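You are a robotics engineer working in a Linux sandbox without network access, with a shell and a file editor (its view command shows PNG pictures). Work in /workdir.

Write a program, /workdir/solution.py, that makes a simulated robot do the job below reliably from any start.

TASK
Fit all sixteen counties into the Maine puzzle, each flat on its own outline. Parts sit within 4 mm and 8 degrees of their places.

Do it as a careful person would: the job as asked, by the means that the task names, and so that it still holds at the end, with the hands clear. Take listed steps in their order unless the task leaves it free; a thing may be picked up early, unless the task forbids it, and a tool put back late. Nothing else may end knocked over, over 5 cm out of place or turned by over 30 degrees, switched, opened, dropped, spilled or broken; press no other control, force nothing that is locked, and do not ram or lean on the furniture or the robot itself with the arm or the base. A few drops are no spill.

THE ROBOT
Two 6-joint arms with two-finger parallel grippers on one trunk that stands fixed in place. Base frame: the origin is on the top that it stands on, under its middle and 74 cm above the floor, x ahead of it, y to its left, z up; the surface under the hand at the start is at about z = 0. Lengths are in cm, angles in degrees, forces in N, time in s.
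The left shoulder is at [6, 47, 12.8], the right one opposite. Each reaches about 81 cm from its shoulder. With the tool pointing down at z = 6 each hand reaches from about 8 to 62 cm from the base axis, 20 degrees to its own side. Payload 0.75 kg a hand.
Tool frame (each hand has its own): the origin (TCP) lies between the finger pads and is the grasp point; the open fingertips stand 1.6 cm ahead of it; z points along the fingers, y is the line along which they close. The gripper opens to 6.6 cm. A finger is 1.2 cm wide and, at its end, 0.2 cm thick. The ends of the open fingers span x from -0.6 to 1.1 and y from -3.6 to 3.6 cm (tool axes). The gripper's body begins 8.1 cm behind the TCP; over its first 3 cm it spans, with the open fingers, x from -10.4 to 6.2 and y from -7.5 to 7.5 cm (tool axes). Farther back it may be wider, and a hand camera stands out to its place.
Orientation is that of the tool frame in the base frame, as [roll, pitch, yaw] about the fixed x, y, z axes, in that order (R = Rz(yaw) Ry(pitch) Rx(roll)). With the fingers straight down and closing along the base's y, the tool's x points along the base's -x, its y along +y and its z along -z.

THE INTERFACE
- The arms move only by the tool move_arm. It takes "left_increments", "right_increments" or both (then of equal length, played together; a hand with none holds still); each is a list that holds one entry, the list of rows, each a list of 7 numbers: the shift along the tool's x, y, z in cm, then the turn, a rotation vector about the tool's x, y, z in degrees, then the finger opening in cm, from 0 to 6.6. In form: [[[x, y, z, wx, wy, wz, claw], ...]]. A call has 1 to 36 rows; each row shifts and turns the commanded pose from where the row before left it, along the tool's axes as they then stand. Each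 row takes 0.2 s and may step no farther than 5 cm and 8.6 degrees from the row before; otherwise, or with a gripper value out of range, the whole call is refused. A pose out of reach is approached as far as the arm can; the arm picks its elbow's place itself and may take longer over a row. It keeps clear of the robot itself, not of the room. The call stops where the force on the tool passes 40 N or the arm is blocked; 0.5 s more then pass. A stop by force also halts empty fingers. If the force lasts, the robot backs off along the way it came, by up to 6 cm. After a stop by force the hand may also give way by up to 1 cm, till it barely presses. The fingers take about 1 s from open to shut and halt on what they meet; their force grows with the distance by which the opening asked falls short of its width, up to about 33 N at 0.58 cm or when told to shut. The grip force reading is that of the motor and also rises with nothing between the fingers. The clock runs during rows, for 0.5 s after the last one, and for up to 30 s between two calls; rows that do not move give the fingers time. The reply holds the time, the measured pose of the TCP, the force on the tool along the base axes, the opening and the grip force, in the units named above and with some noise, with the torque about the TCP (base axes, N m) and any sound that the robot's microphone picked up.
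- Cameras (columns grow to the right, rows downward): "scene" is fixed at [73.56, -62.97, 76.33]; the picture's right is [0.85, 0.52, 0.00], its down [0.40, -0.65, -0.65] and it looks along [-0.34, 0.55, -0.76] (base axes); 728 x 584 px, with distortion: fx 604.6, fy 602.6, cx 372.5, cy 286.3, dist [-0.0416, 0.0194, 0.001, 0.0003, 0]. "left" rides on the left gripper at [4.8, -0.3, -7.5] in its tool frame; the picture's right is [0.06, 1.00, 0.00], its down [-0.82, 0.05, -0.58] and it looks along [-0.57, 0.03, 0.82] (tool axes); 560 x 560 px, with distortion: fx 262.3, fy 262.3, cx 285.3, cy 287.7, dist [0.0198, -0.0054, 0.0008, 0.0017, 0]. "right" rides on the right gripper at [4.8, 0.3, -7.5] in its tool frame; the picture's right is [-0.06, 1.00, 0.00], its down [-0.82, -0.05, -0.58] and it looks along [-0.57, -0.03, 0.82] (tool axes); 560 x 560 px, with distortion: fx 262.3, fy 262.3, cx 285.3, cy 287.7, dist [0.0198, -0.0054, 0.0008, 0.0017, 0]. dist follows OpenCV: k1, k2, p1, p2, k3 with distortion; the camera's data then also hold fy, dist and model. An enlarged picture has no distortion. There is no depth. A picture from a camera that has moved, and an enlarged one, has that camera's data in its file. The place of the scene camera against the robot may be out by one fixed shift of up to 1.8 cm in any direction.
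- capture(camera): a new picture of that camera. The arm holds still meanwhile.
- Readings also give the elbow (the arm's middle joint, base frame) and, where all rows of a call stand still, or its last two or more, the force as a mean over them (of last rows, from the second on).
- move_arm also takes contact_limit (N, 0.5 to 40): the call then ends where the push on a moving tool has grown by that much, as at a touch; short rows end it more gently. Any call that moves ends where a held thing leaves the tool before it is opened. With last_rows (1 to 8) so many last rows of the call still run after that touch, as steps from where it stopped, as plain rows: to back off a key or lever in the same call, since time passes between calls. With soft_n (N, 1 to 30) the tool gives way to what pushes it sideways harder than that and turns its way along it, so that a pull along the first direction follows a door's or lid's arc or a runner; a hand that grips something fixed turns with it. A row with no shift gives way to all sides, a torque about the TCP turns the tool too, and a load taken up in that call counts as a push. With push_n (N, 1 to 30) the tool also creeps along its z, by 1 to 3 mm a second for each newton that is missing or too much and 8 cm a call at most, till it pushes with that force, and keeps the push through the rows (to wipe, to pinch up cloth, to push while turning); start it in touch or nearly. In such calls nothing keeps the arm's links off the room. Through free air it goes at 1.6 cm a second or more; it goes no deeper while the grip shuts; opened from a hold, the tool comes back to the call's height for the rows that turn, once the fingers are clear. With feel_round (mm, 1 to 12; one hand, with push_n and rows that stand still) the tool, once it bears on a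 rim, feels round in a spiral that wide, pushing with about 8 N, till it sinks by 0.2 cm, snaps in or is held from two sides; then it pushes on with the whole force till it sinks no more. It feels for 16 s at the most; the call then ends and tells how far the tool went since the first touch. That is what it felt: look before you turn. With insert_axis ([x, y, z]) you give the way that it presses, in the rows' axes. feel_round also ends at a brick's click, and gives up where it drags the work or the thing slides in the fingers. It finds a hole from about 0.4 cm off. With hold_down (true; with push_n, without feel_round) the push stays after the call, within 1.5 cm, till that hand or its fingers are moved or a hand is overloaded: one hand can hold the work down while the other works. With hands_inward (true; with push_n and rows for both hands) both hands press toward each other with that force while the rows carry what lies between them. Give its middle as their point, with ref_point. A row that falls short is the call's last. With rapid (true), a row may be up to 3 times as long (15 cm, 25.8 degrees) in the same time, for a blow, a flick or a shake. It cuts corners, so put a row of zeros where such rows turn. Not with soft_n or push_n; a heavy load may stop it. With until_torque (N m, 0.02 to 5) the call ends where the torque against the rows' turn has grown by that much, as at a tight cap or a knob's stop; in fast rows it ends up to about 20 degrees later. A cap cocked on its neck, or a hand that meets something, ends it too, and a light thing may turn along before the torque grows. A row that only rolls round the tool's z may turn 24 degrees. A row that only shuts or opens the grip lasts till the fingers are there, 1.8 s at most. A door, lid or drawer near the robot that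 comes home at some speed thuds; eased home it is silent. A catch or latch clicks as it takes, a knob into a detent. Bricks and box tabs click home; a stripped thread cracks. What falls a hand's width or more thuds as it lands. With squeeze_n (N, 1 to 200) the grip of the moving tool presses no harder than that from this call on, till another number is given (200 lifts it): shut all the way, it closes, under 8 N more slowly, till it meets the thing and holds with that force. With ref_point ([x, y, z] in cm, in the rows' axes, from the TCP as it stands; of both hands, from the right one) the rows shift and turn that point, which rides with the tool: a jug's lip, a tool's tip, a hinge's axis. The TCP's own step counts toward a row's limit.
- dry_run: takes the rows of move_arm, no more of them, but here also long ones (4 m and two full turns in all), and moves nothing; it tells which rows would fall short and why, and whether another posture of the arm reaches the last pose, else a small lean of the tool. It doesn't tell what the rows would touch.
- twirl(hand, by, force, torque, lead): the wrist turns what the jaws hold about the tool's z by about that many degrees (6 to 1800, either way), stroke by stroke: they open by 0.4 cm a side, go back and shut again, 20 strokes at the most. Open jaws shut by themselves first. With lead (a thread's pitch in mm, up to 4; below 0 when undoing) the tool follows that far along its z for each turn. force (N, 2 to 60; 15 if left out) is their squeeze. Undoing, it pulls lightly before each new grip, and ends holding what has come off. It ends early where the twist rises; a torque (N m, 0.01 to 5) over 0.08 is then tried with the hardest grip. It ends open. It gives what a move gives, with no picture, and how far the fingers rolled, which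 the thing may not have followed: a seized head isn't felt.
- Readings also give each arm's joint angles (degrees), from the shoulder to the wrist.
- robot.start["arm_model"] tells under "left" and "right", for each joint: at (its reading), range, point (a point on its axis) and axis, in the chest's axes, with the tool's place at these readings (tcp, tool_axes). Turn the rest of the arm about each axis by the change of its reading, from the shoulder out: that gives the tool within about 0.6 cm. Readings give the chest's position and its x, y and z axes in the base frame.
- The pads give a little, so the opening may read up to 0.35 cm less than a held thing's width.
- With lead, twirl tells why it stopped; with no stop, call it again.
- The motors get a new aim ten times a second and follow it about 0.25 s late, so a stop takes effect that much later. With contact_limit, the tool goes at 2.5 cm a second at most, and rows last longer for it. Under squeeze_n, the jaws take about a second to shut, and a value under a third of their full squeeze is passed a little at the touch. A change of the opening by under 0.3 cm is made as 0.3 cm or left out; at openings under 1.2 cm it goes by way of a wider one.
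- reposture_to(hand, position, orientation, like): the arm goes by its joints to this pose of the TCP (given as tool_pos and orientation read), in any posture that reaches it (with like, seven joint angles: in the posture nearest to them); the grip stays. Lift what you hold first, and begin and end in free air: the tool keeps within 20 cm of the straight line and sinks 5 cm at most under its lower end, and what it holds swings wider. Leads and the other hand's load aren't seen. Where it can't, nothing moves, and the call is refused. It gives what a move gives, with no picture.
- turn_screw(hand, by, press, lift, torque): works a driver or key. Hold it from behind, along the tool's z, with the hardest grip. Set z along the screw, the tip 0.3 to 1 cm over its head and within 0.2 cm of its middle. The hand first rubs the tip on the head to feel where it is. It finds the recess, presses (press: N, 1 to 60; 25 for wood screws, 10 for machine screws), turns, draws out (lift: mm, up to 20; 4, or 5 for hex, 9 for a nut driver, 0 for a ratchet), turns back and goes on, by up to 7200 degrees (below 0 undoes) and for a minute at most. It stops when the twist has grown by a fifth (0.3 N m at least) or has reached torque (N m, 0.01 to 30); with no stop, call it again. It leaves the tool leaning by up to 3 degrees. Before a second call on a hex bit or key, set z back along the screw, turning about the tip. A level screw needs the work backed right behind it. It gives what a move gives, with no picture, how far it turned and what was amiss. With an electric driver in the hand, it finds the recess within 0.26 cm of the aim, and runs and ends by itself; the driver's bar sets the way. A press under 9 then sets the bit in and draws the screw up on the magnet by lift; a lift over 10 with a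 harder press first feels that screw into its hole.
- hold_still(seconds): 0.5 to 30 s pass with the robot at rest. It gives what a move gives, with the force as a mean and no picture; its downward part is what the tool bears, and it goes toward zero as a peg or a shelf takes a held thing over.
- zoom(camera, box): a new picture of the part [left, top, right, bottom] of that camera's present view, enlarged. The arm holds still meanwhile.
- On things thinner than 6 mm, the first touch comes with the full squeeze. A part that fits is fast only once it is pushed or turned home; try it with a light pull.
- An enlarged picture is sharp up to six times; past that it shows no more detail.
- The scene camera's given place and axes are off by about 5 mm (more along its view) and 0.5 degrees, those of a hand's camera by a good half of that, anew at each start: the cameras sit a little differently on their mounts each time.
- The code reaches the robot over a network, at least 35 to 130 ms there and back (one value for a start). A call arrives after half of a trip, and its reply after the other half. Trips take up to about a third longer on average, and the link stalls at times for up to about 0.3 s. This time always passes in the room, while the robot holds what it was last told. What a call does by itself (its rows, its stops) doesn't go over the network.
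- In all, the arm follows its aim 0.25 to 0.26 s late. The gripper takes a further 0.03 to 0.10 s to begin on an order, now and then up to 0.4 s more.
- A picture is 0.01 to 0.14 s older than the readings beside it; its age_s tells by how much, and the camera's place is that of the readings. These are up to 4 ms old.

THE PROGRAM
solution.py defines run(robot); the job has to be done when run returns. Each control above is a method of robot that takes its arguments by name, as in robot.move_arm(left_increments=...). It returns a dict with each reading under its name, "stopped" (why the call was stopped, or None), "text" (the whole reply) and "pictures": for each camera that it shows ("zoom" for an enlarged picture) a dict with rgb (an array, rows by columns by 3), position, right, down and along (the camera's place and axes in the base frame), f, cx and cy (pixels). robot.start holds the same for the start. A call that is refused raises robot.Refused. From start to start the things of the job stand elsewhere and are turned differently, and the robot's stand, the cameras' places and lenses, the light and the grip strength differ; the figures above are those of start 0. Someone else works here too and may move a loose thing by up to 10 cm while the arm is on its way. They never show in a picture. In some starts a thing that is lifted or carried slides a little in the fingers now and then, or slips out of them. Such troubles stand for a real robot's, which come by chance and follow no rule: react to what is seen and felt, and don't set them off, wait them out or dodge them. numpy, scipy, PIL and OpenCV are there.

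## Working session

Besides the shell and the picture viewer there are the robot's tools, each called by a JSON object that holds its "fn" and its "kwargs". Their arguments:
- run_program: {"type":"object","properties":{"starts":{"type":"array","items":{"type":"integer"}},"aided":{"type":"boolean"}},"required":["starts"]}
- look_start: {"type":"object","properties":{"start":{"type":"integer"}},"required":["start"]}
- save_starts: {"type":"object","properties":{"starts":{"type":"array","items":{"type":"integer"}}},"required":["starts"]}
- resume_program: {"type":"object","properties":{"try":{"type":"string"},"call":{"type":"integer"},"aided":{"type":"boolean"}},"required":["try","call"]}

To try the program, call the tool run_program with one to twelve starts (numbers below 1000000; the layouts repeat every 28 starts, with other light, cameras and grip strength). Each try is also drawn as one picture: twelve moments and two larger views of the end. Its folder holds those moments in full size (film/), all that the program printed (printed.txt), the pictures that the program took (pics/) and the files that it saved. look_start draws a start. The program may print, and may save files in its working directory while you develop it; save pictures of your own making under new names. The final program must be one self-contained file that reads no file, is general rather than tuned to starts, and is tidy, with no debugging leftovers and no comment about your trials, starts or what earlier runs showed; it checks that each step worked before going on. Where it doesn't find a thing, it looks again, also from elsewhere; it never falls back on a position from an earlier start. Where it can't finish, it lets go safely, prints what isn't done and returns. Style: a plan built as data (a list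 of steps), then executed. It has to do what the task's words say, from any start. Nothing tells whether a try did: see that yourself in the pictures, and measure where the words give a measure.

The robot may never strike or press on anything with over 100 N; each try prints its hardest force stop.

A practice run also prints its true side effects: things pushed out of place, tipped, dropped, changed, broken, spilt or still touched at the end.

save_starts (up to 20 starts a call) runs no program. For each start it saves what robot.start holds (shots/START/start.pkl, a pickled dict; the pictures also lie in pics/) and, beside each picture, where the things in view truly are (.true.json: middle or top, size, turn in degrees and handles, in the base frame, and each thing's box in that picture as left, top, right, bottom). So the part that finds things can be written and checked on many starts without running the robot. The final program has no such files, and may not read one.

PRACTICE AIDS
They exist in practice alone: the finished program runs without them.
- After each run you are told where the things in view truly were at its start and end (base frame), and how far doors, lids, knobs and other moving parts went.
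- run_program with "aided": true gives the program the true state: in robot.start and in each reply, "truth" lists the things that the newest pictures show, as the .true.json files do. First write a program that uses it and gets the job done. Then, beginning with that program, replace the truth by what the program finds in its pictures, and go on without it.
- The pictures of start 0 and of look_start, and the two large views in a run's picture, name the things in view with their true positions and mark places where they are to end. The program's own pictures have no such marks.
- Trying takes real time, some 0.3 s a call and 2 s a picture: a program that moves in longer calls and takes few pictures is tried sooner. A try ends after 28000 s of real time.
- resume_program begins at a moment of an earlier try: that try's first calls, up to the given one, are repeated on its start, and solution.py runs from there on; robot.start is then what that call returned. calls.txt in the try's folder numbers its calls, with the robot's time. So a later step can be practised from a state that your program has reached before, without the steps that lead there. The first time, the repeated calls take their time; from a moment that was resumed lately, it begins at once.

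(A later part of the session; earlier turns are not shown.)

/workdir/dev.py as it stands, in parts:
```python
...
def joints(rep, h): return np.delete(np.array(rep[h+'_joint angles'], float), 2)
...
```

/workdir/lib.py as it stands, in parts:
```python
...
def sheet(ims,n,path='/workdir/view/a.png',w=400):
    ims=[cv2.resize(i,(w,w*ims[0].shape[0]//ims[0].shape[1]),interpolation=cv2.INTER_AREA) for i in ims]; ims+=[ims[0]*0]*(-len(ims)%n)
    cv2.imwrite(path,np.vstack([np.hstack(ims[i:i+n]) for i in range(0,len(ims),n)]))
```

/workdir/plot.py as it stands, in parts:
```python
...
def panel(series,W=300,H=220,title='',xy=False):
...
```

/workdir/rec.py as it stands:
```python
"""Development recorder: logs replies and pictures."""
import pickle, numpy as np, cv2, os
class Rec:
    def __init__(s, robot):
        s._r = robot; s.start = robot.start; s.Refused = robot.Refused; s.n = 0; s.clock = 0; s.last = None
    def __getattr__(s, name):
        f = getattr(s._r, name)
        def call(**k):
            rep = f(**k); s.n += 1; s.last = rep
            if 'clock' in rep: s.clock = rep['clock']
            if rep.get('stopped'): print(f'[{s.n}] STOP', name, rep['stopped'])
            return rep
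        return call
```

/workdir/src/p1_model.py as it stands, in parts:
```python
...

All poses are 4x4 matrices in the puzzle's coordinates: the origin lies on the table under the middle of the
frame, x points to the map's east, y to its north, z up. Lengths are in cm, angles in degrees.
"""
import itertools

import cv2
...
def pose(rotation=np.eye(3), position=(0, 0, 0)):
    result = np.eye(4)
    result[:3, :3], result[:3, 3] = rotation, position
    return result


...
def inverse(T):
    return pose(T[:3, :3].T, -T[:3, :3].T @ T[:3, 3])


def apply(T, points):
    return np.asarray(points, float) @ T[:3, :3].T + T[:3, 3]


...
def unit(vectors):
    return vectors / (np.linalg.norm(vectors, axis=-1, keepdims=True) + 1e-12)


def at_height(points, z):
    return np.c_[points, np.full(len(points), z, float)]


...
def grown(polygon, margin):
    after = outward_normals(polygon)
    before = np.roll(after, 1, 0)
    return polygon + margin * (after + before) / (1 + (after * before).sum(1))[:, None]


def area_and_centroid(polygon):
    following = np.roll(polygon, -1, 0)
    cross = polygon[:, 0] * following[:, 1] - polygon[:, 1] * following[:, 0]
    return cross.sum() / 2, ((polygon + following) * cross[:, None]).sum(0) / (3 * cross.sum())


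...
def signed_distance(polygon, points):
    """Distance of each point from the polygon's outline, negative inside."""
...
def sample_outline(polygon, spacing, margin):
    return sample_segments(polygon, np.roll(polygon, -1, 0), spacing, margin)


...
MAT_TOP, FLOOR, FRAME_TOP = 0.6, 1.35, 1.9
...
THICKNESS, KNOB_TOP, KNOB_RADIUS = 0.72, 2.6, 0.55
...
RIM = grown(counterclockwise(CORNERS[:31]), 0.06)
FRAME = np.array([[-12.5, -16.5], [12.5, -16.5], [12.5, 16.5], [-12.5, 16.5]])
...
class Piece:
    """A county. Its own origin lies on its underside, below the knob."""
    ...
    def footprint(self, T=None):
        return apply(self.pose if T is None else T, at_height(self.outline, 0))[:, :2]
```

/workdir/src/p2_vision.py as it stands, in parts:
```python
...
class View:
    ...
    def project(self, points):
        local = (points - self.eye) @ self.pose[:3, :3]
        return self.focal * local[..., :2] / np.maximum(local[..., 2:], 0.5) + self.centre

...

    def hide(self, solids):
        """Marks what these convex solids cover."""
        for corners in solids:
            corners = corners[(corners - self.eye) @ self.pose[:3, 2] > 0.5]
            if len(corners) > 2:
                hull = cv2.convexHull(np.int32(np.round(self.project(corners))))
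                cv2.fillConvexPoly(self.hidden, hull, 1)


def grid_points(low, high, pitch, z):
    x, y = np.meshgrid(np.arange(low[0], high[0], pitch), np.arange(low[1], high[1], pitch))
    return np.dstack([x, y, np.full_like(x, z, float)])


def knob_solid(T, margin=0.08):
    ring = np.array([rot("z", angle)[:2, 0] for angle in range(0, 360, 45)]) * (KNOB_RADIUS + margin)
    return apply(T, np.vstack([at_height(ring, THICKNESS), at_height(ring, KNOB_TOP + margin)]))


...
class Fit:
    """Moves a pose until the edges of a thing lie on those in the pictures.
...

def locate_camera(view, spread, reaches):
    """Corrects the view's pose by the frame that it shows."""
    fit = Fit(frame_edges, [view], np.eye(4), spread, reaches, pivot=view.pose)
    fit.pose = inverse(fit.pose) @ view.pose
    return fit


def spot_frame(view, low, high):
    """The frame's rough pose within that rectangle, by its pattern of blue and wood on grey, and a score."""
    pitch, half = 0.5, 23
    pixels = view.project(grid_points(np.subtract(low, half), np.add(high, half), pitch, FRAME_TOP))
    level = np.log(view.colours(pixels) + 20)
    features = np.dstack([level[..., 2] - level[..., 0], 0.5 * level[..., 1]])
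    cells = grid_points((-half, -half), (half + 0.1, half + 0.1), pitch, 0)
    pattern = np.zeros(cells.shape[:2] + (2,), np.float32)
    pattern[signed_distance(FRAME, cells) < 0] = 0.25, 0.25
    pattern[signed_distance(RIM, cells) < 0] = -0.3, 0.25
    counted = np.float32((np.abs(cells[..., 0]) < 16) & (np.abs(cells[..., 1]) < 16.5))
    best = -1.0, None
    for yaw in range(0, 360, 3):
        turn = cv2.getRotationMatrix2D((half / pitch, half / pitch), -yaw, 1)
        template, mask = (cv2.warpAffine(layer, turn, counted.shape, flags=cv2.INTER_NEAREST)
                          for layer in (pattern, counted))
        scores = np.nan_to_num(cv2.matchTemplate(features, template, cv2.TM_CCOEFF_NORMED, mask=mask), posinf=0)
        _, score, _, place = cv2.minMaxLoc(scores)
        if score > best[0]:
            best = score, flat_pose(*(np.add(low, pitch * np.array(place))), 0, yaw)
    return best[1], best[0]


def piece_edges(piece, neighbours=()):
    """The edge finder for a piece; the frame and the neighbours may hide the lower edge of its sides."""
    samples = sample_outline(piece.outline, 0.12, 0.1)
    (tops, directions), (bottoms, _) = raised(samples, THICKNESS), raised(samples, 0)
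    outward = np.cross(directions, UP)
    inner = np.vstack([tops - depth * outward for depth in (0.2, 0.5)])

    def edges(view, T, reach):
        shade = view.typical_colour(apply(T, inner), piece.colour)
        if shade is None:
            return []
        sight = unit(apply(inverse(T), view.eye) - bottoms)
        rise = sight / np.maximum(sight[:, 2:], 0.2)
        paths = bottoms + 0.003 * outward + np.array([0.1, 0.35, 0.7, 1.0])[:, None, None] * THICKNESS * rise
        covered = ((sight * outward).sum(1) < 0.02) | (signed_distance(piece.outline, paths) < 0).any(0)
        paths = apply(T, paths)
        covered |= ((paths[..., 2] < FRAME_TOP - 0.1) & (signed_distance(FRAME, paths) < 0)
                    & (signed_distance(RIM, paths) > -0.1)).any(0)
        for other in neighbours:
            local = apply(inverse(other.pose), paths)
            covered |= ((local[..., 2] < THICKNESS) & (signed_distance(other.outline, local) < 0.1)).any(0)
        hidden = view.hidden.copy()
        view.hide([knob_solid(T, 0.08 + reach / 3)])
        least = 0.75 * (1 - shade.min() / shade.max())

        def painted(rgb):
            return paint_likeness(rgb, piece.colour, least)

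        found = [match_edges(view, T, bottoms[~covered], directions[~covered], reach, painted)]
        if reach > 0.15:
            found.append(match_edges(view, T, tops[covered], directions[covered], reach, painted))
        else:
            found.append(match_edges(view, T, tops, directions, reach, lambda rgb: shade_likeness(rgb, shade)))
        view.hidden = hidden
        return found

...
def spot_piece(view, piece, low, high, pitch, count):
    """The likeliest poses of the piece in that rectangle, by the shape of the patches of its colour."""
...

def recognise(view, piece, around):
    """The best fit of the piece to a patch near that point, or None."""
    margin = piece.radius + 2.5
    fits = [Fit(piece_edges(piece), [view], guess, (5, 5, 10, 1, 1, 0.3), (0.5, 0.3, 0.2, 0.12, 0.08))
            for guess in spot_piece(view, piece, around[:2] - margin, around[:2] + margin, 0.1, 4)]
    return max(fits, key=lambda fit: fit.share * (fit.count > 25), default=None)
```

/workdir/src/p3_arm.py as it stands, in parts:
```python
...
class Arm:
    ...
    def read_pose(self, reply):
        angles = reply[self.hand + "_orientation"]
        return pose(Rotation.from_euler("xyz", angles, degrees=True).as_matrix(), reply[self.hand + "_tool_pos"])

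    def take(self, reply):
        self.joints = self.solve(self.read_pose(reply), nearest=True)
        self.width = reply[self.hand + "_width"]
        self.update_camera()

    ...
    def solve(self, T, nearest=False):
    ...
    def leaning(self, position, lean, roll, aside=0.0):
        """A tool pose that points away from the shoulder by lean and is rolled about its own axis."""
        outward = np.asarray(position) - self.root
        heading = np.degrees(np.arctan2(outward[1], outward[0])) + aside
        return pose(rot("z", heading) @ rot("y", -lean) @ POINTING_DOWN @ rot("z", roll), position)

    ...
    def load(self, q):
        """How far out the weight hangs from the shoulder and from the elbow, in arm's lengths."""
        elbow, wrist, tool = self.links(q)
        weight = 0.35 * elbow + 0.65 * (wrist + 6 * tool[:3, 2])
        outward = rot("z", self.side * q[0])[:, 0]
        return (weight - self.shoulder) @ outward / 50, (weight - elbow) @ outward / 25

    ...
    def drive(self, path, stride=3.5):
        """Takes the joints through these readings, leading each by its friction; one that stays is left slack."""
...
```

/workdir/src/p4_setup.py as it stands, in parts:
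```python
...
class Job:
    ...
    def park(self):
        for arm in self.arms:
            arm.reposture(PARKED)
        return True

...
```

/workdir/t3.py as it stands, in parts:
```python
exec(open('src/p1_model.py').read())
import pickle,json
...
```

View /workdir/start0/pics/000_scene.png

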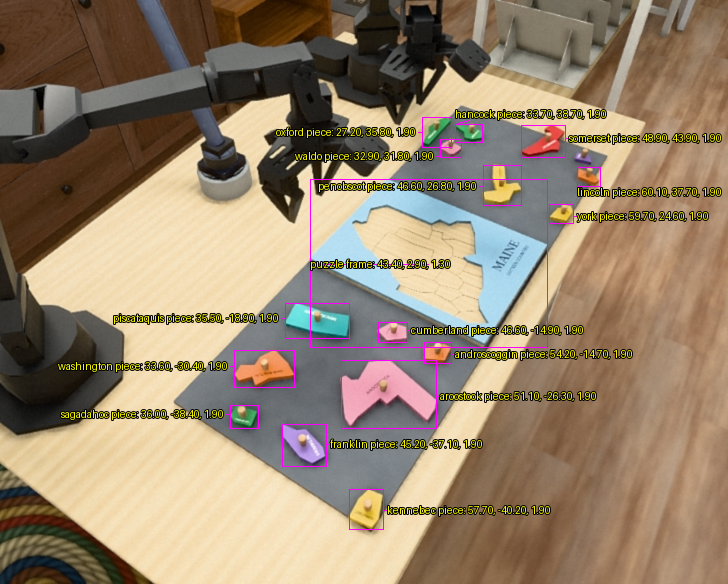

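```bash
cd /workdir && ls shots/5 shots/5/pics; python3 -c "
import json,glob
T=json.load(open(glob.glob('shots/5/**/*scene*.true.json',recursive=True)[0]))
print(type(T)); 
import itertools
for k in list(T)[:4] if isinstance(T,dict) else T[:4]: print(k, T[k] if isinstance(T,dict) else '')
"; cat dev.py | head -60; cat plot.py; ls runs; cat runs/016*/calls.txt | head -12
```

```text
shots/5:
pics
start.pkl

shots/5/pics:
000_left.json
000_left.png
000_left.true.json
000_right.json
000_right.png
000_right.true.json
000_scene.json
000_scene.png
000_scene.true.json
<class 'dict'>
time_s 0.0
things [{'name': 'puzzle frame', 'centre': [49.4, -2.3, 1.3], 'size': [25.0, 33.0, 1.3], 'yaw': 91.0, 'tilt': 0, 'foot_top_z': [0.6, 1.9], 'box': [303, 247, 497, 437]}, {'name': 'aroostook piece', 'centre': [58.3, -31.1, 1.9], 'size': [11.6, 13.4, 2.6], 'yaw': 77.0, 'tilt': 0, 'foot_top_z': [0.6, 3.2], 'box': [194, 378, 270, 457]}, {'name': 'somerset piece', 'centre': [50.1, 38.9, 1.9], 'size': [6.9, 12.4, 2.6], 'yaw': 101.0, 'tilt': 0, 'foot_top_z': [0.6, 3.2], 'box': [583, 264, 642, 316]}, {'name': 'piscataquis piece', 'centre': [34.5, -22.5, 1.9], 'size': [4.7, 10.0, 2.6], 'yaw': 103.0, 'tilt': 0, 'foot_top_z': [0.6, 3.2], 'box': [243, 267, 285, 314]}, {'name': 'penobscot piece', 'centre': [49.0, 24.9, 1.9], 'size': [7.2, 11.1, 2.6], 'yaw': -75.0, 'tilt': 0, 'foot_top_z': [0.6, 3.2], 'box': [513, 273, 561, 324]}, {'name': 'washington piece', 'centre': [39.2, -32.6, 1.9], 'size': [6.2, 8.8, 2.6], 'yaw': -169.0, 'tilt': 0, 'foot_top_z': [0.6, 3.2], 'box': [188, 306, 238, 339]}, {'name': 'oxford piece', 'centre': [17.1, 33.7, 1.3], 'size': [3.1, 10.7, 2.6], 'yaw': -161.0, 'tilt': 0, 'foot_top_z': [0.0, 2.6], 'box': [491, 170, 532, 195]}, {'name': 'franklin piece', 'centre': [52.9, -42.2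, 1.9], 'size': [3.9, 7.3, 2.6], 'yaw': 65.0, 'tilt': 0, 'foot_top_z': [0.6, 3.2], 'box': [146, 380, 170, 424]}, {'name': 'hancock piece', 'centre': [38.2, 33.0, 1.9], 'size': [4.1, 6.7, 2.6], 'yaw': 90.0, 'tilt': 0, 'foot_top_z': [0.6, 3.2], 'box': [540, 235, 564, 262]}, {'name': 'kennebec piece', 'centre': [63.3, -42.6, 1.9], 'size': [3.5, 4.3, 2.6], 'yaw': -15.0, 'tilt': 0, 'foot_top_z': [0.6, 3.2], 'box': [143, 450, 176, 475]}, {'name': 'waldo piece', 'centre': [36.6, 27.0, 1.9], 'size': [3.9, 3.5, 2.6], 'yaw': 17.0, 'tilt': 0, 'foot_top_z': [0.6, 3.2], 'box': [506, 240, 528, 258]}, {'name': 'cumberland piece', 'centre': [44.6, -20.1, 1.9], 'size': [3.7, 4.6, 2.6], 'yaw': -149.0, 'tilt': 0, 'foot_top_z': [0.6, 3.2], 'box': [275, 321, 296, 343]}, {'name': 'york piece', 'centre': [59.6, 26.0, 1.9], 'size': [3.4, 5.2, 2.6], 'yaw': 54.0, 'tilt': 0, 'foot_top_z': [0.6, 3.2], 'box': [555, 331, 576, 359]}, {'name': 'androscoggin piece', 'centre': [66.3, -19.0, 1.9], 'size': [3.0, 4.1, 2.6], 'yaw': -180.0, 'tilt': 0, 'foot_top_z': [0.6, 3.2], 'box': [302, 433, 328, 456]}, {'name': 'lincoln piece', 'centre': [61.3, 19.6, 1.9], 'size': [2.5, 4.8, 2.6], 'yaw': 76.0, 'tilt': 0, 'foot_top_z': [0.6, 3.2], 'box': [527, 349, 545, 376]}, {'name': 'sagadahoc piece', 'centre': [39.1, -43.4, 1.9], 'size': [2.7, 3.5, 2.6], 'yaw': 96.0, 'tilt': 0, 'foot_top_z': [0.6, 3.2], 'box': [141, 323, 159, 344]}]
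import os, pickle, time
import numpy as np, cv2
from scipy.spatial.transform import Rotation as Rot
DOWN = np.diag([-1., 1, -1])
def Rx(a): return Rot.from_euler('x', a, degrees=True).as_matrix()
def Ry(a): return Rot.from_euler('y', a, degrees=True).as_matrix()
def Rz(a): return Rot.from_euler('z', a, degrees=True).as_matrix()
def pose(rep, h):
    return np.array(rep[h+'_tool_pos'], float), Rot.from_euler('xyz', rep[h+'_orientation'], degrees=True).as_matrix()
def rows_between(p0, R0, p1, R1, claw, step=3.0, turn=7.0):
    rv = Rot.from_matrix(R0.T @ R1).as_rotvec()
    n = int(max(1, np.ceil(np.linalg.norm(p1-p0)/step), np.ceil(np.degrees(np.linalg.norm(rv))/turn)))
    rows = []
    R = R0
    for i in range(n):
        rows.append([*(R.T @ (p1-p0)/n), *np.degrees(rv/n), claw])
        R = R @ Rot.from_rotvec(rv/n).as_matrix()
    return [[float(v) for v in r] for r in rows]
def proj(pic, P):
    P = np.atleast_2d(P) - pic['position']
    q = P @ np.array([pic['right'], pic['down'], pic['along']]).T
    x = q[:, :2] / q[:, 2:]
    if 'dist' in pic:
        k1, k2, p1, p2, k3 = pic['dist']; r2 = (x**2).sum(1)
        a, b = x.T; g = 1 + k1*r2 + k2*r2**2 + k3*r2**3
        x = np.c_[a*g + 2*p1*a*b + p2*(r2+2*a*a), b*g + p1*(r2+2*b*b) + 2*p2*a*b]
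    return x * [pic['f'], pic.get('fy', pic['f'])] + [pic['cx'], pic['cy']]
class Bot:
    def __init__(s, robot):
        s.r = robot; s.cmd = {h: pose(robot.start, h) for h in ('left', 'right')}; s.rep = robot.start; s.claw = {'left': 6.6, 'right': 6.6}
    def go(s, h, p, R, claw=None, step=3., turn=7., quiet=False, wait=0, **k):
        if claw is not None: s.claw[h] = claw
        rows = rows_between(*s.cmd[h], np.array(p, float), R, s.claw[h], step, turn) + [[0,0,0,0,0,0,s.claw[h]]]*wait
        for i in range(0, len(rows), 36):
            rep = s.r.move_arm(**{h+'_increments': [rows[i:i+36]]}, **k)
        s.cmd[h] = (np.array(p, float), R); s.rep = rep
        pm, Rm = pose(rep, h)
        if not quiet: print('go', h, np.round(p, 2), 'err', np.round(pm-p, 2), np.round(Rot.from_matrix(Rm @ R.T).as_rotvec(degrees=True), 2), rep['clock'], rep['stopped'], rep[h+'_joint angles'], rep[h+'_wrist_force'], rep[h+'_width'], rep[h+'_grip_force'])
        return rep

SIDE = {'left': -1., 'right': 1.}
CC = np.array([[0, 0, 1.], [0, 1, 0], [-1, 0, 0]])
L1, L2, L3 = np.hypot(30, 6), 30., 20.
def shoulder(h): return np.array([6, -47*SIDE[h], 12.8])
def fk(h, q):
    s = SIDE[h]; q1, q2, q4, q5, q6, q7 = q
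    A = Rz(s*q1); e1 = 78.69-q2; e2 = 90-q2-q4
    w = shoulder(h) + A @ (L1*Ry(-e1)[:, 0] + L2*Ry(-e2)[:, 0])
    R = A @ Ry(-e2) @ Rx(s*q5) @ Ry(q6) @ Rx(s*q7) @ CC
    return w + L3*R[:, 2], R
def ik(h, p, R):
    s = SIDE[h]; w = np.array(p) - L3*R[:, 2] - shoulder(h); d = np.linalg.norm(w)
    if d > L1+L2-1e-3: return None
    az = np.degrees(np.arctan2(w[1], w[0])); el = np.degrees(np.arcsin(w[2]/d))
    e1 = el + np.degrees(np.arccos((L1*L1+d*d-L2*L2)/(2*L1*d))); e2 = el - np.degrees(np.arccos((L2*L2+d*d-L1*L1)/(2*L2*d)))
    a, b, c = Rot.from_matrix((Rz(az) @ Ry(-e2)).T @ R @ CC.T).as_euler('XYX', degrees=True)
    return np.array([s*az, 78.69-e1, 90-(78.69-e1)-e2, s*a, b, s*c])
def joints(rep, h): return np.delete(np.array(rep[h+'_joint angles'], float), 2)
def tool(h, p, lean=0, roll=0):
    """leaning outward from the shoulder, rolled about its own z"""
import cv2,numpy as np
def panel(series,W=300,H=220,title='',xy=False):
    im=np.full((H,W,3),255,np.uint8); cols=[(200,0,0),(0,0,220),(0,140,0),(0,140,200),(150,0,150),(100,100,100)]
    X=[s[0] if xy else np.arange(len(s)) for s in series]; Y=[s[1] if xy else np.asarray(s) for s in series]
    x0,x1=min(map(np.min,X)),max(map(np.max,X)); y0,y1=min(map(np.min,Y)),max(map(np.max,Y))
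    f=lambda x,y:(int(8+(x-x0)/(x1-x0+1e-9)*(W-16)),int(H-8-(y-y0)/(y1-y0+1e-9)*(H-30)))
    cv2.line(im,f(x0,0),f(x1,0),(200,200,200),1)
    for x,y,c in zip(X,Y,cols):
        p=[f(a,b) for a,b in zip(x,y)]
        cv2.polylines(im,[np.array(p)],False,c,1,cv2.LINE_AA)
        for q in p: cv2.circle(im,q,1,c,-1)
    cv2.putText(im,f'{title} y[{y0:.2f},{y1:.2f}]',(4,13),0,.42,(0,0,0),1,cv2.LINE_AA); cv2.rectangle(im,(0,0),(W-1,H-1),(0,0,0),1)
    return im
002_start1
004_start0
005_start0
005_start14
005_start20
005_start9
006_start12
006_start4
007_start12
007_start4
008_start4
014_start26
014_start4
014_start72
015_start26
016_start12
1 1.9 s reposture_to
2 4.1 s reposture_to
3 6.9 s move_arm
4 7.9 s move_arm
5 8.9 s move_arm
6 10.0 s move_arm
7 10.9 s move_arm
8 11.9 s move_arm
9 12.9 s move_arm
10 13.9 s move_arm
11 15.0 s move_arm
12 16.0 s move_arm
```

```bash
cd /workdir && cat > solution.py <<'EOF'
import sys; sys.path.insert(0,'/workdir')
from lib import *
from rec import Rec
def run(robot):
    r=Rec(robot); job=Job(r); LOG=[]
    job.park()
    a=job.arms[0]; h=a.hand
    q0=a.solve(a.leaning((58,-3,14),35,160)); print(q0); a.drive([q0]); a.drive([q0+[0,0,0,0,.3,0]])
    base=a.aim.copy(); base[0]=a.joints[0]
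    def raw(rows):
        rep=r.move_arm(right_increments=[rows]); a.take(rep); return rep
    for kind,size,n in (('t',0.003,1),('t',0.01,1),('t',0.02,1),('t',0.05,1),('t',0.1,1),('t',0.3,1),('t',0.01,10),('t',0.03,10),('r',0.1,1),('r',0.5,1),('r',2,1)):
        for k in range(24):
            s=size*(1 if k%2 else -1)
            row=[0,s,0,0,0,0,6.6] if kind=='t' else [0,0,0,0,0,s,6.6]
            rep=raw([row]*n+[[0]*6+[6.6]])
            LOG.append((kind,size,n,a.joints.copy(),np.delete(rep[h+'_joint angles'],2),a.read_pose(rep)))
    pickle.dump(LOG,open('log.pkl','wb'))
EOF
```

```text
(no output)
```

{"fn": "run_program", "kwargs": {"starts": [12]}}

```text
start 12: the program ran to its end; ended at 363 s after 268 calls; force stops 0; side effects: none; picture: runs/017_start12/film.png
truly, at the start (base frame, cm): puzzle frame middle [34.5, 2.0, 1.3], turned 90.0 degrees; aroostook piece middle [42.8, -27.0, 1.9], turned 76.0 degrees; somerset piece middle [38.4, 39.3, 1.9], turned 62.0 degrees; piscataquis piece middle [29.2, -21.6, 1.9], turned 21.0 degrees; penobscot piece middle [35.7, 23.5, 1.9], turned 157.0 degrees; washington piece middle [14.3, -20.8, 1.6], turned -141.0 degrees; oxford piece middle [17.4, 27.1, 1.9], turned -111.0 degrees; franklin piece middle [30.1, -35.8, 1.9], turned 15.0 degrees; hancock piece middle [23.4, 39.2, 1.9], turned 147.0 degrees; kennebec piece middle [50.1, -38.8, 1.9], turned -95.0 degrees; waldo piece middle [25.9, 19.8, 1.9], turned -14.0 degrees; cumberland piece middle [39.5, -15.3, 1.9], turned -106.0 degrees; york piece middle [49.7, 30.3, 1.9], turned -145.0 degrees; androscoggin piece middle [36.0, -38.0, 1.9], turned -167.0 degrees; lincoln piece middle [46.5, 24.1, 1.9], turned 83.0 degrees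; sagadahoc piece middle [23.7, -38.2, 1.9], turned -171.0 degrees
truly, at the end (base frame, cm): puzzle frame middle [34.5, 2.0, 1.3], turned 90.0 degrees; aroostook piece middle [42.8, -27.0, 1.9], turned 76.0 degrees; somerset piece middle [38.4, 39.3, 1.9], turned 62.0 degrees; piscataquis piece middle [29.2, -21.6, 1.9], turned 21.0 degrees; penobscot piece middle [35.7, 23.5, 1.9], turned 157.0 degrees; washington piece middle [14.3, -20.8, 1.6], turned -141.0 degrees; oxford piece middle [17.4, 27.1, 1.9], turned -111.0 degrees; franklin piece middle [30.1, -35.8, 1.9], turned 15.0 degrees; hancock piece middle [23.4, 39.2, 1.9], turned 147.0 degrees; kennebec piece middle [50.1, -38.8, 1.9], turned -95.0 degrees; waldo piece middle [25.9, 19.8, 1.9], turned -14.0 degrees; cumberland piece middle [39.5, -15.3, 1.9], turned -106.0 degrees; york piece middle [49.7, 30.3, 1.9], turned -145.0 degrees; androscoggin piece middle [36.0, -38.0, 1.9], turned -167.0 degrees; lincoln piece middle [46.5, 24.1, 1.9], turned 83.0 degrees; sagadahoc piece middle [23.7, -38.2, 1.9], turned -171.0 degrees
[ 40.236  49.773  34.887   0.     60.339 160.   ]
```

```bash
cd /workdir && cat > t10.py <<'EOF'
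from lib import *
from plot import panel
L=pickle.load(open('runs/017_start12/log.pkl','rb'))
ims=[]
for key in dict.fromkeys([l[:3] for l in L]):
    S=[l for l in L if l[:3]==key]
    q=np.array([l[3] for l in S]); P=np.array([l[5][:3,3] for l in S])
    print(key,'dq rms',np.diff(q,axis=0)[1:].std(0).round(3),'dP',np.diff(P,axis=0)[1:].std(0).round(3))
    ims.append(panel(list((q-q[0]).T),title=str(key)))
sheet(ims,4,w=300)
EOF
python3 t10.py
```

```text
('t', 0.003, 1) dq rms [0.    0.001 0.008 0.    0.007 0.   ] dP [0.    0.    0.003]
('t', 0.01, 1) dq rms [0.011 0.046 0.223 0.026 0.122 0.028] dP [0.016 0.015 0.096]
('t', 0.02, 1) dq rms [0.006 0.042 0.122 0.015 0.156 0.026] dP [0.015 0.012 0.017]
('t', 0.05, 1) dq rms [0.02  0.092 0.26  0.037 0.232 0.037] dP [0.02  0.02  0.059]
('t', 0.1, 1) dq rms [0.012 0.059 0.151 0.034 0.148 0.041] dP [0.01  0.01  0.035]
('t', 0.3, 1) dq rms [0.027 0.157 0.499 0.1   0.416 0.084] dP [0.019 0.014 0.104]
('t', 0.01, 10) dq rms [0.023 0.116 0.422 0.062 0.368 0.069] dP [0.026 0.02  0.144]
('t', 0.03, 10) dq rms [0.019 0.153 0.758 0.077 0.582 0.057] dP [0.033 0.03  0.292]
('r', 0.1, 1) dq rms [0.008 0.052 0.116 0.034 0.135 0.029] dP [0.013 0.013 0.03 ]
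('r', 0.5, 1) dq rms [0.021 0.112 0.421 0.109 0.562 0.071] dP [0.062 0.055 0.102]
('r', 2, 1) dq rms [0.015 0.122 0.547 0.109 0.712 1.308] dP [0.075 0.067 0.163]
```

View /workdir/view/a.png

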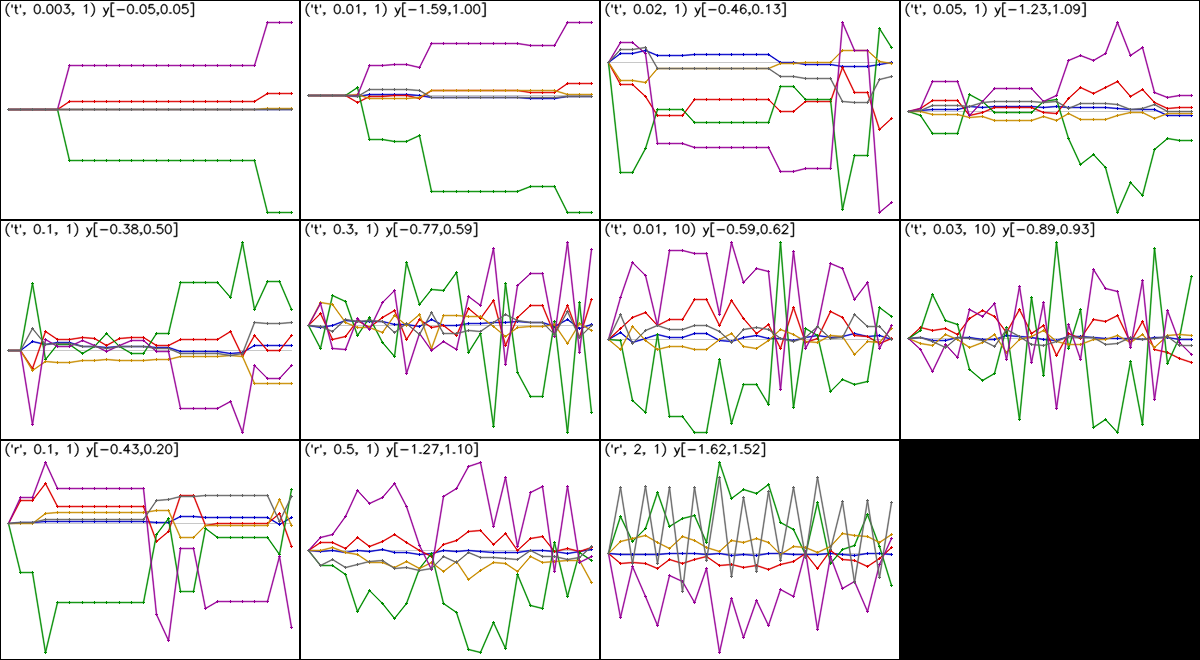

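```bash
cd /workdir && cp -r src src_v1 && cat > t11.py <<'EOF'
from lib import *
import functools,sys
P={n:Piece(n) for n in COUNTIES}
def room(outline,others,shifts):
    moved=outline+shifts[:,None]
    gaps=[-signed_distance(RIM,moved).max(1),signed_distance(outline,RIM-shifts[:,None]).min(1)]
    for o in others:
        gaps+=[signed_distance(o,moved).min(1),signed_distance(outline,o-shifts[:,None]).min(1)]
    return np.min(gaps,0)
home={n:p.footprint(p.home) for n,p in P.items()}
adj={n:[m for m in P if m!=n and set(COUNTIES[n][1])&set(COUNTIES[m][1])] for n in P}
G=grid_points((-1.2,-1.2),(1.21,1.21),.1,0).reshape(-1,3)[:,:2]
g=grid_points((-.15,-.15),(.151,.151),.025,0).reshape(-1,3)[:,:2]; g=g[np.linalg.norm(g,axis=1)<=.151]
def push(n,todo):
    pts,d=sample_outline(home[n],.3,0); nr=np.c_[d[:,1],-d[:,0]]
    if not todo: return np.zeros(2)
    near=np.min([signed_distance(home[m],pts) for m in todo],0)<.15
    return -unit(nr[near].sum(0)) if near.any() else np.zeros(2)
def simulate(order,verbose=False,keep=.04):
    placed={}; res=[]
    for i,n in enumerate(order):
        others=[home[m]+placed[m] for m in adj[n] if m in placed]
        d=push(n,[m for m in adj[n] if m not in placed])
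        r=room(home[n],others,g)
        goal=g[np.argmax(g@d-5*np.maximum(keep-r,0)+.1*np.minimum(r,.2)-.2*np.linalg.norm(g,axis=1))]
        C=np.vstack([G,g]); R=room(home[n],others,C)
        sc=np.minimum(R,.3)-.04*np.linalg.norm(C-goal,axis=1)
        for k in np.argsort(-sc):
            if room(home[n],others,np.linspace(goal,C[k],8)).min()>min(keep,room(home[n],others,goal[None])[0])-.015: break
        placed[n]=goal; res.append(R[k])
        if verbose: print(f'{n:13s} entry {C[k].round(2)} clear {R[k]:.2f} goal {goal.round(2)} r {P[n].radius:.1f}')
    return np.array(res)
def score(order):
    r=simulate(order); eff=np.minimum(r,.3)-np.array([P[n].radius for n in order])*.006
    late=sum(1 for i,n in enumerate(order) for m in order[:i] if P[n].home[1,3]<-4 and P[m].home[1,3]>P[n].home[1,3]+1.5 and np.linalg.norm(P[m].home[:2,3]-P[n].home[:2,3])<6)
    return np.exp(-(eff/.11)**2).sum()+.02*late
if __name__=='__main__':
    o='York Cumberland Sagadahoc Lincoln Knox Oxford Androscoggin Kennebec Waldo Hancock Franklin Washington Somerset Penobscot Piscataquis Aroostook'.split()
    simulate(o,True); best=score(o); print(best)
    rng=np.random.default_rng(0); t=time.time(); cur=o; cs=best
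    while time.time()-t<240:
        c=list(cur); x=c.pop(rng.integers(1,16)); c.insert(rng.integers(1,16),x); s=score(c)
        if s<cs+.01*rng.exponential(): cur,cs=c,s
        if s<best: o,best=c,s
    print(best,o); simulate(o,True)
EOF
python3 t11.py
```

```text
York          entry [0.2 0.6] clear 0.30 goal [-0.03 -0.08] r 2.9
Cumberland    entry [0.  0.3] clear 0.34 goal [-0.05 -0.1 ] r 2.5
Sagadahoc     entry [0.1 0.3] clear 0.30 goal [-0.1  -0.08] r 2.1
Lincoln       entry [0.1 0.3] clear 0.31 goal [-0.12 -0.08] r 2.6
Knox          entry [-0.08  0.12] clear 0.17 goal [-0.05 -0.1 ] r 2.1
Oxford        entry [-0. -0.] clear 0.08 goal [-0.05 -0.08] r 5.7
Androscoggin  entry [0.3 1.2] clear 0.32 goal [-0.1 -0.1] r 2.4
Kennebec      entry [-0.1  0.8] clear 0.31 goal [-0.1 -0.1] r 2.6
Waldo         entry [0.2 1.2] clear 0.30 goal [-0.08 -0.12] r 2.3
Hancock       entry [0.1 0.3] clear 0.32 goal [-0.   -0.08] r 3.9
Franklin      entry [-0.08 -0.08] clear 0.06 goal [-0.1  -0.08] r 4.3
Washington    entry [0. 0.] clear 0.10 goal [ 0.05 -0.03] r 4.6
Somerset      entry [0.9 0.7] clear 0.30 goal [-0.08 -0.12] r 6.9
Penobscot     entry [-0.03  0.02] clear 0.15 goal [ 0.05 -0.08] r 6.4
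Piscataquis   entry [-0.03 -0.03] clear 0.14 goal [-0.08 -0.12] r 5.4
Aroostook     entry [0.02 0.02] clear 0.07 goal [-0. -0.] r 7.9
4.299474837923934
2.134057358552768 ['York', 'Oxford', 'Cumberland', 'Sagadahoc', 'Washington', 'Androscoggin', 'Knox', 'Lincoln', 'Hancock', 'Franklin', 'Kennebec', 'Waldo', 'Somerset', 'Piscataquis', 'Aroostook', 'Penobscot']
York          entry [0.2 0.6] clear 0.30 goal [-0.03 -0.08] r 2.9
Oxford        entry [ 1.2 -0.2] clear 0.32 goal [-0.05 -0.  ] r 5.7
Cumberland    entry [0.4 0.5] clear 0.31 goal [-0.1  -0.05] r 2.5
Sagadahoc     entry [0.1 0.3] clear 0.34 goal [-0.12 -0.08] r 2.1
Washington    entry [-0.5  0. ] clear 0.31 goal [ 0.05 -0.  ] r 4.6
Androscoggin  entry [0.3 1.2] clear 0.31 goal [-0.1 -0.1] r 2.4
Knox          entry [-0.3  0.1] clear 0.33 goal [ 0.05 -0.03] r 2.1
Lincoln       entry [-0.05  0.07] clear 0.17 goal [ 0.05 -0.05] r 2.6
Hancock       entry [-0.8  1. ] clear 0.30 goal [ 0.1 -0. ] r 3.9
Franklin      entry [0.5 0.2] clear 0.37 goal [-0.08 -0.05] r 4.3
Kennebec      entry [0.4 1.2] clear 0.20 goal [-0.1 -0.1] r 2.6
Waldo         entry [-0.03  0.07] clear 0.15 goal [-0.   -0.08] r 2.3
Somerset      entry [0.9 0.7] clear 0.30 goal [-0.08 -0.1 ] r 6.9
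Piscataquis   entry [0.2 0.2] clear 0.35 goal [-0.12 -0.08] r 5.4
Aroostook     entry [-0. -0.] clear 0.10 goal [0.05 0.02] r 7.9
Penobscot     entry [-0.08 -0.05] clear 0.08 goal [-0. -0.] r 6.4
```

```bash
cd /workdir && cat > t12.py <<'EOF'
from lib import *
from scipy.optimize import linprog
import sys
P={n:Piece(n) for n in COUNTIES}; N=list(P)
E={}
for n,(c,ring) in COUNTIES.items():
    if area_and_centroid(CORNERS[ring])[0]<0: ring=ring[::-1]
    for a,b in zip(ring,ring[1:]+ring[:1]):
        d=unit(CORNERS[b]-CORNERS[a]); E[(a,b)]=(n,np.array([d[1],-d[0]]))
C=[(n,E.get((b,a),(None,))[0],nr) for (a,b),(n,nr) in E.items()]
KEEP=.035; MAXG=.17
def solve(order,verbose=False):
    rank={n:i for i,n in enumerate(order)}; ix={n:i*6 for i,n in enumerate(N)}  # gx gy ex ey c cost
    A=[];b=[]
    def con(d,v):
        r=np.zeros(96)
        for k,x in d: r[k:k+np.size(x)]+=x
        A.append(r); b.append(v)
    for n,m,nr in C:
        i=ix[n]
        if m is None: con([(i,nr)],.105-KEEP); con([(i+2,nr),(i+4,1)],.105)
        elif rank[m]<rank[n]: con([(i,nr),(ix[m],-nr)],.09-KEEP); con([(i+2,nr),(ix[m],-nr),(i+4,1)],.09)
    for n in N:
        i=ix[n]
        for a in range(0,360,30):
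            u=rot('z',a)[:2,0]; con([(i,u)],MAXG); con([(i+2,u),(i,-u)],1.0)
        f=lambda c:np.exp(-((c-P[n].radius*.005)/.11)**2)
        ks=np.array([.1,.13,.16,.2,.25,.3])+P[n].radius*.005
        for c0,c1 in zip(ks,ks[1:]):
            s=(f(c1)-f(c0))/(c1-c0); con([(i+4,s),(i+5,-1)],s*c0-f(c0))
    c=np.zeros(96); c[5::6]=1
    r=linprog(c,np.array(A),b,bounds=[(None,None)]*4*1 and [((0,None) if k%6==5 else (None,.35) if k%6==4 else (None,None)) for k in range(96)])
    if verbose:
        for n in order: print(f'{n:13s}',r.x[ix[n]:ix[n]+6].round(2),round(P[n].radius,1))
    return r.fun
def score(order):
    late=sum(1 for i,n in enumerate(order) for m in order[:i] if P[n].home[1,3]<-4 and P[m].home[1,3]>P[n].home[1,3]+1.5 and np.linalg.norm(P[m].home[:2,3]-P[n].home[:2,3])<6)
    return solve(order)+.02*late
if __name__=='__main__':
    o='York Oxford Cumberland Sagadahoc Lincoln Knox Androscoggin Kennebec Waldo Washington Hancock Franklin Somerset Penobscot Aroostook Piscataquis'.split()
    best=score(o); print(best)
    rng=np.random.default_rng(int(sys.argv[1])); t=time.time(); cur=o; cs=best
    while time.time()-t<200:
        c=list(cur); x=c.pop(rng.integers(1,16)); c.insert(rng.integers(1,16),x); s=score(c)
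        if s<cs+.04*(1-(time.time()-t)/200)*rng.exponential(): cur,cs=c,s
        if s<best: o,best=c,s
    print(best,o); solve(o,True)
EOF
export OMP_NUM_THREADS=1; python3 t12.py 1 > /tmp/o1 & python3 t12.py 2 > /tmp/o2; wait; cat /tmp/o1 /tmp/o2
```

```text
2.500618278476717
1.0603153699406267 ['York', 'Aroostook', 'Washington', 'Oxford', 'Hancock', 'Penobscot', 'Piscataquis', 'Somerset', 'Waldo', 'Cumberland', 'Knox', 'Lincoln', 'Sagadahoc', 'Androscoggin', 'Kennebec', 'Franklin']
York          [-0.   -0.12  0.25  0.72  0.35  0.  ] 2.9
Aroostook     [-0.01  0.07 -0.08 -0.93  0.2   0.14] 7.9
Washington    [ 0.04 -0.06 -0.05 -0.    0.13  0.42] 4.6
Oxford        [-0.07 -0.02  0.93 -0.16  0.32  0.  ] 5.7
Hancock       [ 0.03  0.06 -0.67  0.8   0.26  0.01] 3.9
Penobscot     [ 0.05  0.   -0.93 -0.29  0.22  0.07] 6.4
Piscataquis   [ 0.05  0.13 -0.95 -0.11  0.27  0.01] 5.4
Somerset      [ 0.09  0.15 -0.1  -0.85  0.24  0.03] 6.9
Waldo         [ 0.09  0.05 -0.49 -0.77  0.33  0.  ] 2.3
Cumberland    [-0.11 -0.07  0.45  0.56  0.35  0.  ] 2.5
Knox          [ 0.06  0.1  -0.89 -0.26  0.32  0.  ] 2.1
Lincoln       [ 0.13 -0.01 -0.62 -0.03  0.35  0.  ] 2.6
Sagadahoc     [-0.09 -0.09 -0.09  0.91  0.26  0.01] 2.1
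Androscoggin  [-0.1  -0.14  0.18  0.85  0.26  0.01] 2.4
Kennebec      [ 0.14 -0.02 -0.03  0.03  0.21  0.05] 2.6
Franklin      [ 0.12  0.12  0.05 -0.06  0.17  0.17] 4.3
2.500618278476717
1.0603153699406267 ['York', 'Aroostook', 'Oxford', 'Washington', 'Hancock', 'Penobscot', 'Piscataquis', 'Somerset', 'Waldo', 'Knox', 'Cumberland', 'Lincoln', 'Sagadahoc', 'Androscoggin', 'Kennebec', 'Franklin']
York          [-0.   -0.12  0.25  0.72  0.35  0.  ] 2.9
Aroostook     [-0.01  0.07 -0.08 -0.93  0.2   0.14] 7.9
Oxford        [-0.07 -0.02  0.93 -0.16  0.32  0.  ] 5.7
Washington    [ 0.04 -0.06 -0.05 -0.    0.13  0.42] 4.6
Hancock       [ 0.03  0.06 -0.67  0.8   0.26  0.01] 3.9
Penobscot     [ 0.05  0.   -0.93 -0.29  0.22  0.07] 6.4
Piscataquis   [ 0.05  0.13 -0.95 -0.11  0.27  0.01] 5.4
Somerset      [ 0.09  0.15 -0.1  -0.85  0.24  0.03] 6.9
Waldo         [ 0.09  0.05 -0.49 -0.77  0.33  0.  ] 2.3
Knox          [ 0.06  0.1  -0.89 -0.26  0.32  0.  ] 2.1
Cumberland    [-0.11 -0.07  0.45  0.56  0.35  0.  ] 2.5
Lincoln       [ 0.13 -0.01 -0.62 -0.03  0.35  0.  ] 2.6
Sagadahoc     [-0.09 -0.09 -0.09  0.91  0.26  0.01] 2.1
Androscoggin  [-0.1  -0.14  0.18  0.85  0.26  0.01] 2.4
Kennebec      [ 0.14 -0.02 -0.03  0.03  0.21  0.05] 2.6
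Franklin      [ 0.12  0.12  0.05 -0.06  0.17  0.17] 4.3
```

```bash
cd /workdir && python3 - <<'EOF'
import re
s=open('src/p1_model.py').read()
s=s.replace('''All poses are 4x4 matrices in the puzzle's coordinates: the origin lies on the table under the middle of the
frame, x points to the map's east, y to its north, z up. Lengths are in cm, angles in degrees.
"""
import itertools
''','''Poses are 4x4 matrices. The world's origin lies on the table under the middle of the frame as it is first seen,
x points to the map's east, y to its north, z up. Lengths are in cm, angles in degrees.
"""
import copy
import functools
import itertools
''').replace('''from scipy.spatial.transform''','''from scipy.spatial import ConvexHull
from scipy.spatial.transform''')
open('src/p1_model.py','w').write(s)

s=open('src/p2_vision.py').read()
a=s.index('    def hide(self, solids):'); b=s.index('def grid_points')
s=s[:a]+'''    def without(self, solids=(), plates=()):
        """This view less what the convex solids and the flat polygons cover."""
        view = copy.copy(self)
        view.hidden = self.hidden.copy()
        for shapes, outline_of in ((solids, cv2.convexHull), (plates, np.asarray)):
            for corners in shapes:
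                corners = corners[(corners - self.eye) @ self.pose[:3, 2] > 0.5]
                if len(corners) > 2:
                    cv2.fillPoly(view.hidden, [outline_of(np.int32(np.round(self.project(corners))))], 1)
        return view

    def without_pieces(self, pieces, margin):
        return self.without([knob_solid(piece.pose, margin) for piece in pieces],
                            [apply(piece.pose, at_height(grown(piece.outline, margin), z))
                             for piece in pieces for z in (0, THICKNESS / 2, THICKNESS)])


'''+s[b:]
a=s.index('def locate_camera'); b=s.index('def spot_frame')
s=s[:a]+'''def locate_camera(views, frame, spread, reaches):
    """Finds the pose of the camera that took the views, by the frame that they show."""
    fit = Fit(frame_edges, views, frame, spread, reaches, pivot=inverse(frame) @ views[0].pose)
    fit.pose = frame @ inverse(fit.pose) @ views[0].pose
    return fit


'''+s[b:]
s=s.replace('def piece_edges(piece, neighbours=()):','def piece_edges(piece, frame, neighbours=()):')
s=s.replace('''        covered |= ((paths[..., 2] < FRAME_TOP - 0.1) & (signed_distance(FRAME, paths) < 0)
                    & (signed_distance(RIM, paths) > -0.1)).any(0)
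''','''        local = apply(inverse(frame), paths)
        covered |= ((local[..., 2] < FRAME_TOP - 0.1) & (signed_distance(FRAME, local) < 0)
                    & (signed_distance(RIM, local) > -0.1)).any(0)
''')
s=s.replace('''        hidden = view.hidden.copy()
        view.hide([knob_solid(T, 0.08 + reach / 3)])
''','''        view = view.without([knob_solid(T, 0.08 + reach / 3)] + [knob_solid(other.pose) for other in neighbours])
''').replace('''        view.hidden = hidden
''','')
a=s.index('def recognise')
s=s[:a]+'''def recognise(view, piece, frame, around):
    """The best fit of the piece to a patch near that point, or None."""
    margin = piece.radius + 2.5
    fits = [Fit(piece_edges(piece, frame), [view], guess, (5, 5, 10, 1, 1, 0.3), (0.5, 0.3, 0.2, 0.12, 0.08))
            for guess in spot_piece(view, piece, around[:2] - margin, around[:2] + margin, 0.1, 4)]
    return max(fits, key=lambda fit: fit.share * (fit.count > 25), default=None)
'''
open('src/p2_vision.py','w').write(s)
EOF
python3 - <<'EOF'
import pickle,numpy as np
s=pickle.load(open('/workdir/shots/5/start.pkl','rb'))
for j in s['arm_model']['right']['joints'] if 'joints' in s['arm_model']['right'] else s['arm_model']['right']: print(j)
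print(s.keys())
EOF
ls /workdir/runs/006_start4 /workdir/runs/007_start4 /workdir/runs/008_start4 | head -40
```

```text
at
range
point
axis
slides
tcp
tool_axes
dict_keys(['stopped', 'text', 'clock', 'left_tool_pos', 'left_orientation', 'left_wrist_force', 'left_wrist_torque', 'left_width', 'left_grip_force', 'left_joint angles', 'left_elbow', 'right_tool_pos', 'right_orientation', 'right_wrist_force', 'right_wrist_torque', 'right_width', 'right_grip_force', 'right_joint angles', 'right_elbow', 'chest position', 'chest axes', 'pictures', 'arm_model'])
/workdir/runs/006_start4:
calls.txt
film
film.png
grip.pkl
log.pkl
pics
printed.txt
solution.py

/workdir/runs/007_start4:
calls.txt
film
film.png
log.pkl
pics
printed.txt
solution.py

/workdir/runs/008_start4:
calls.txt
film
film.png
log.pkl
pics
printed.txt
solution.py
```

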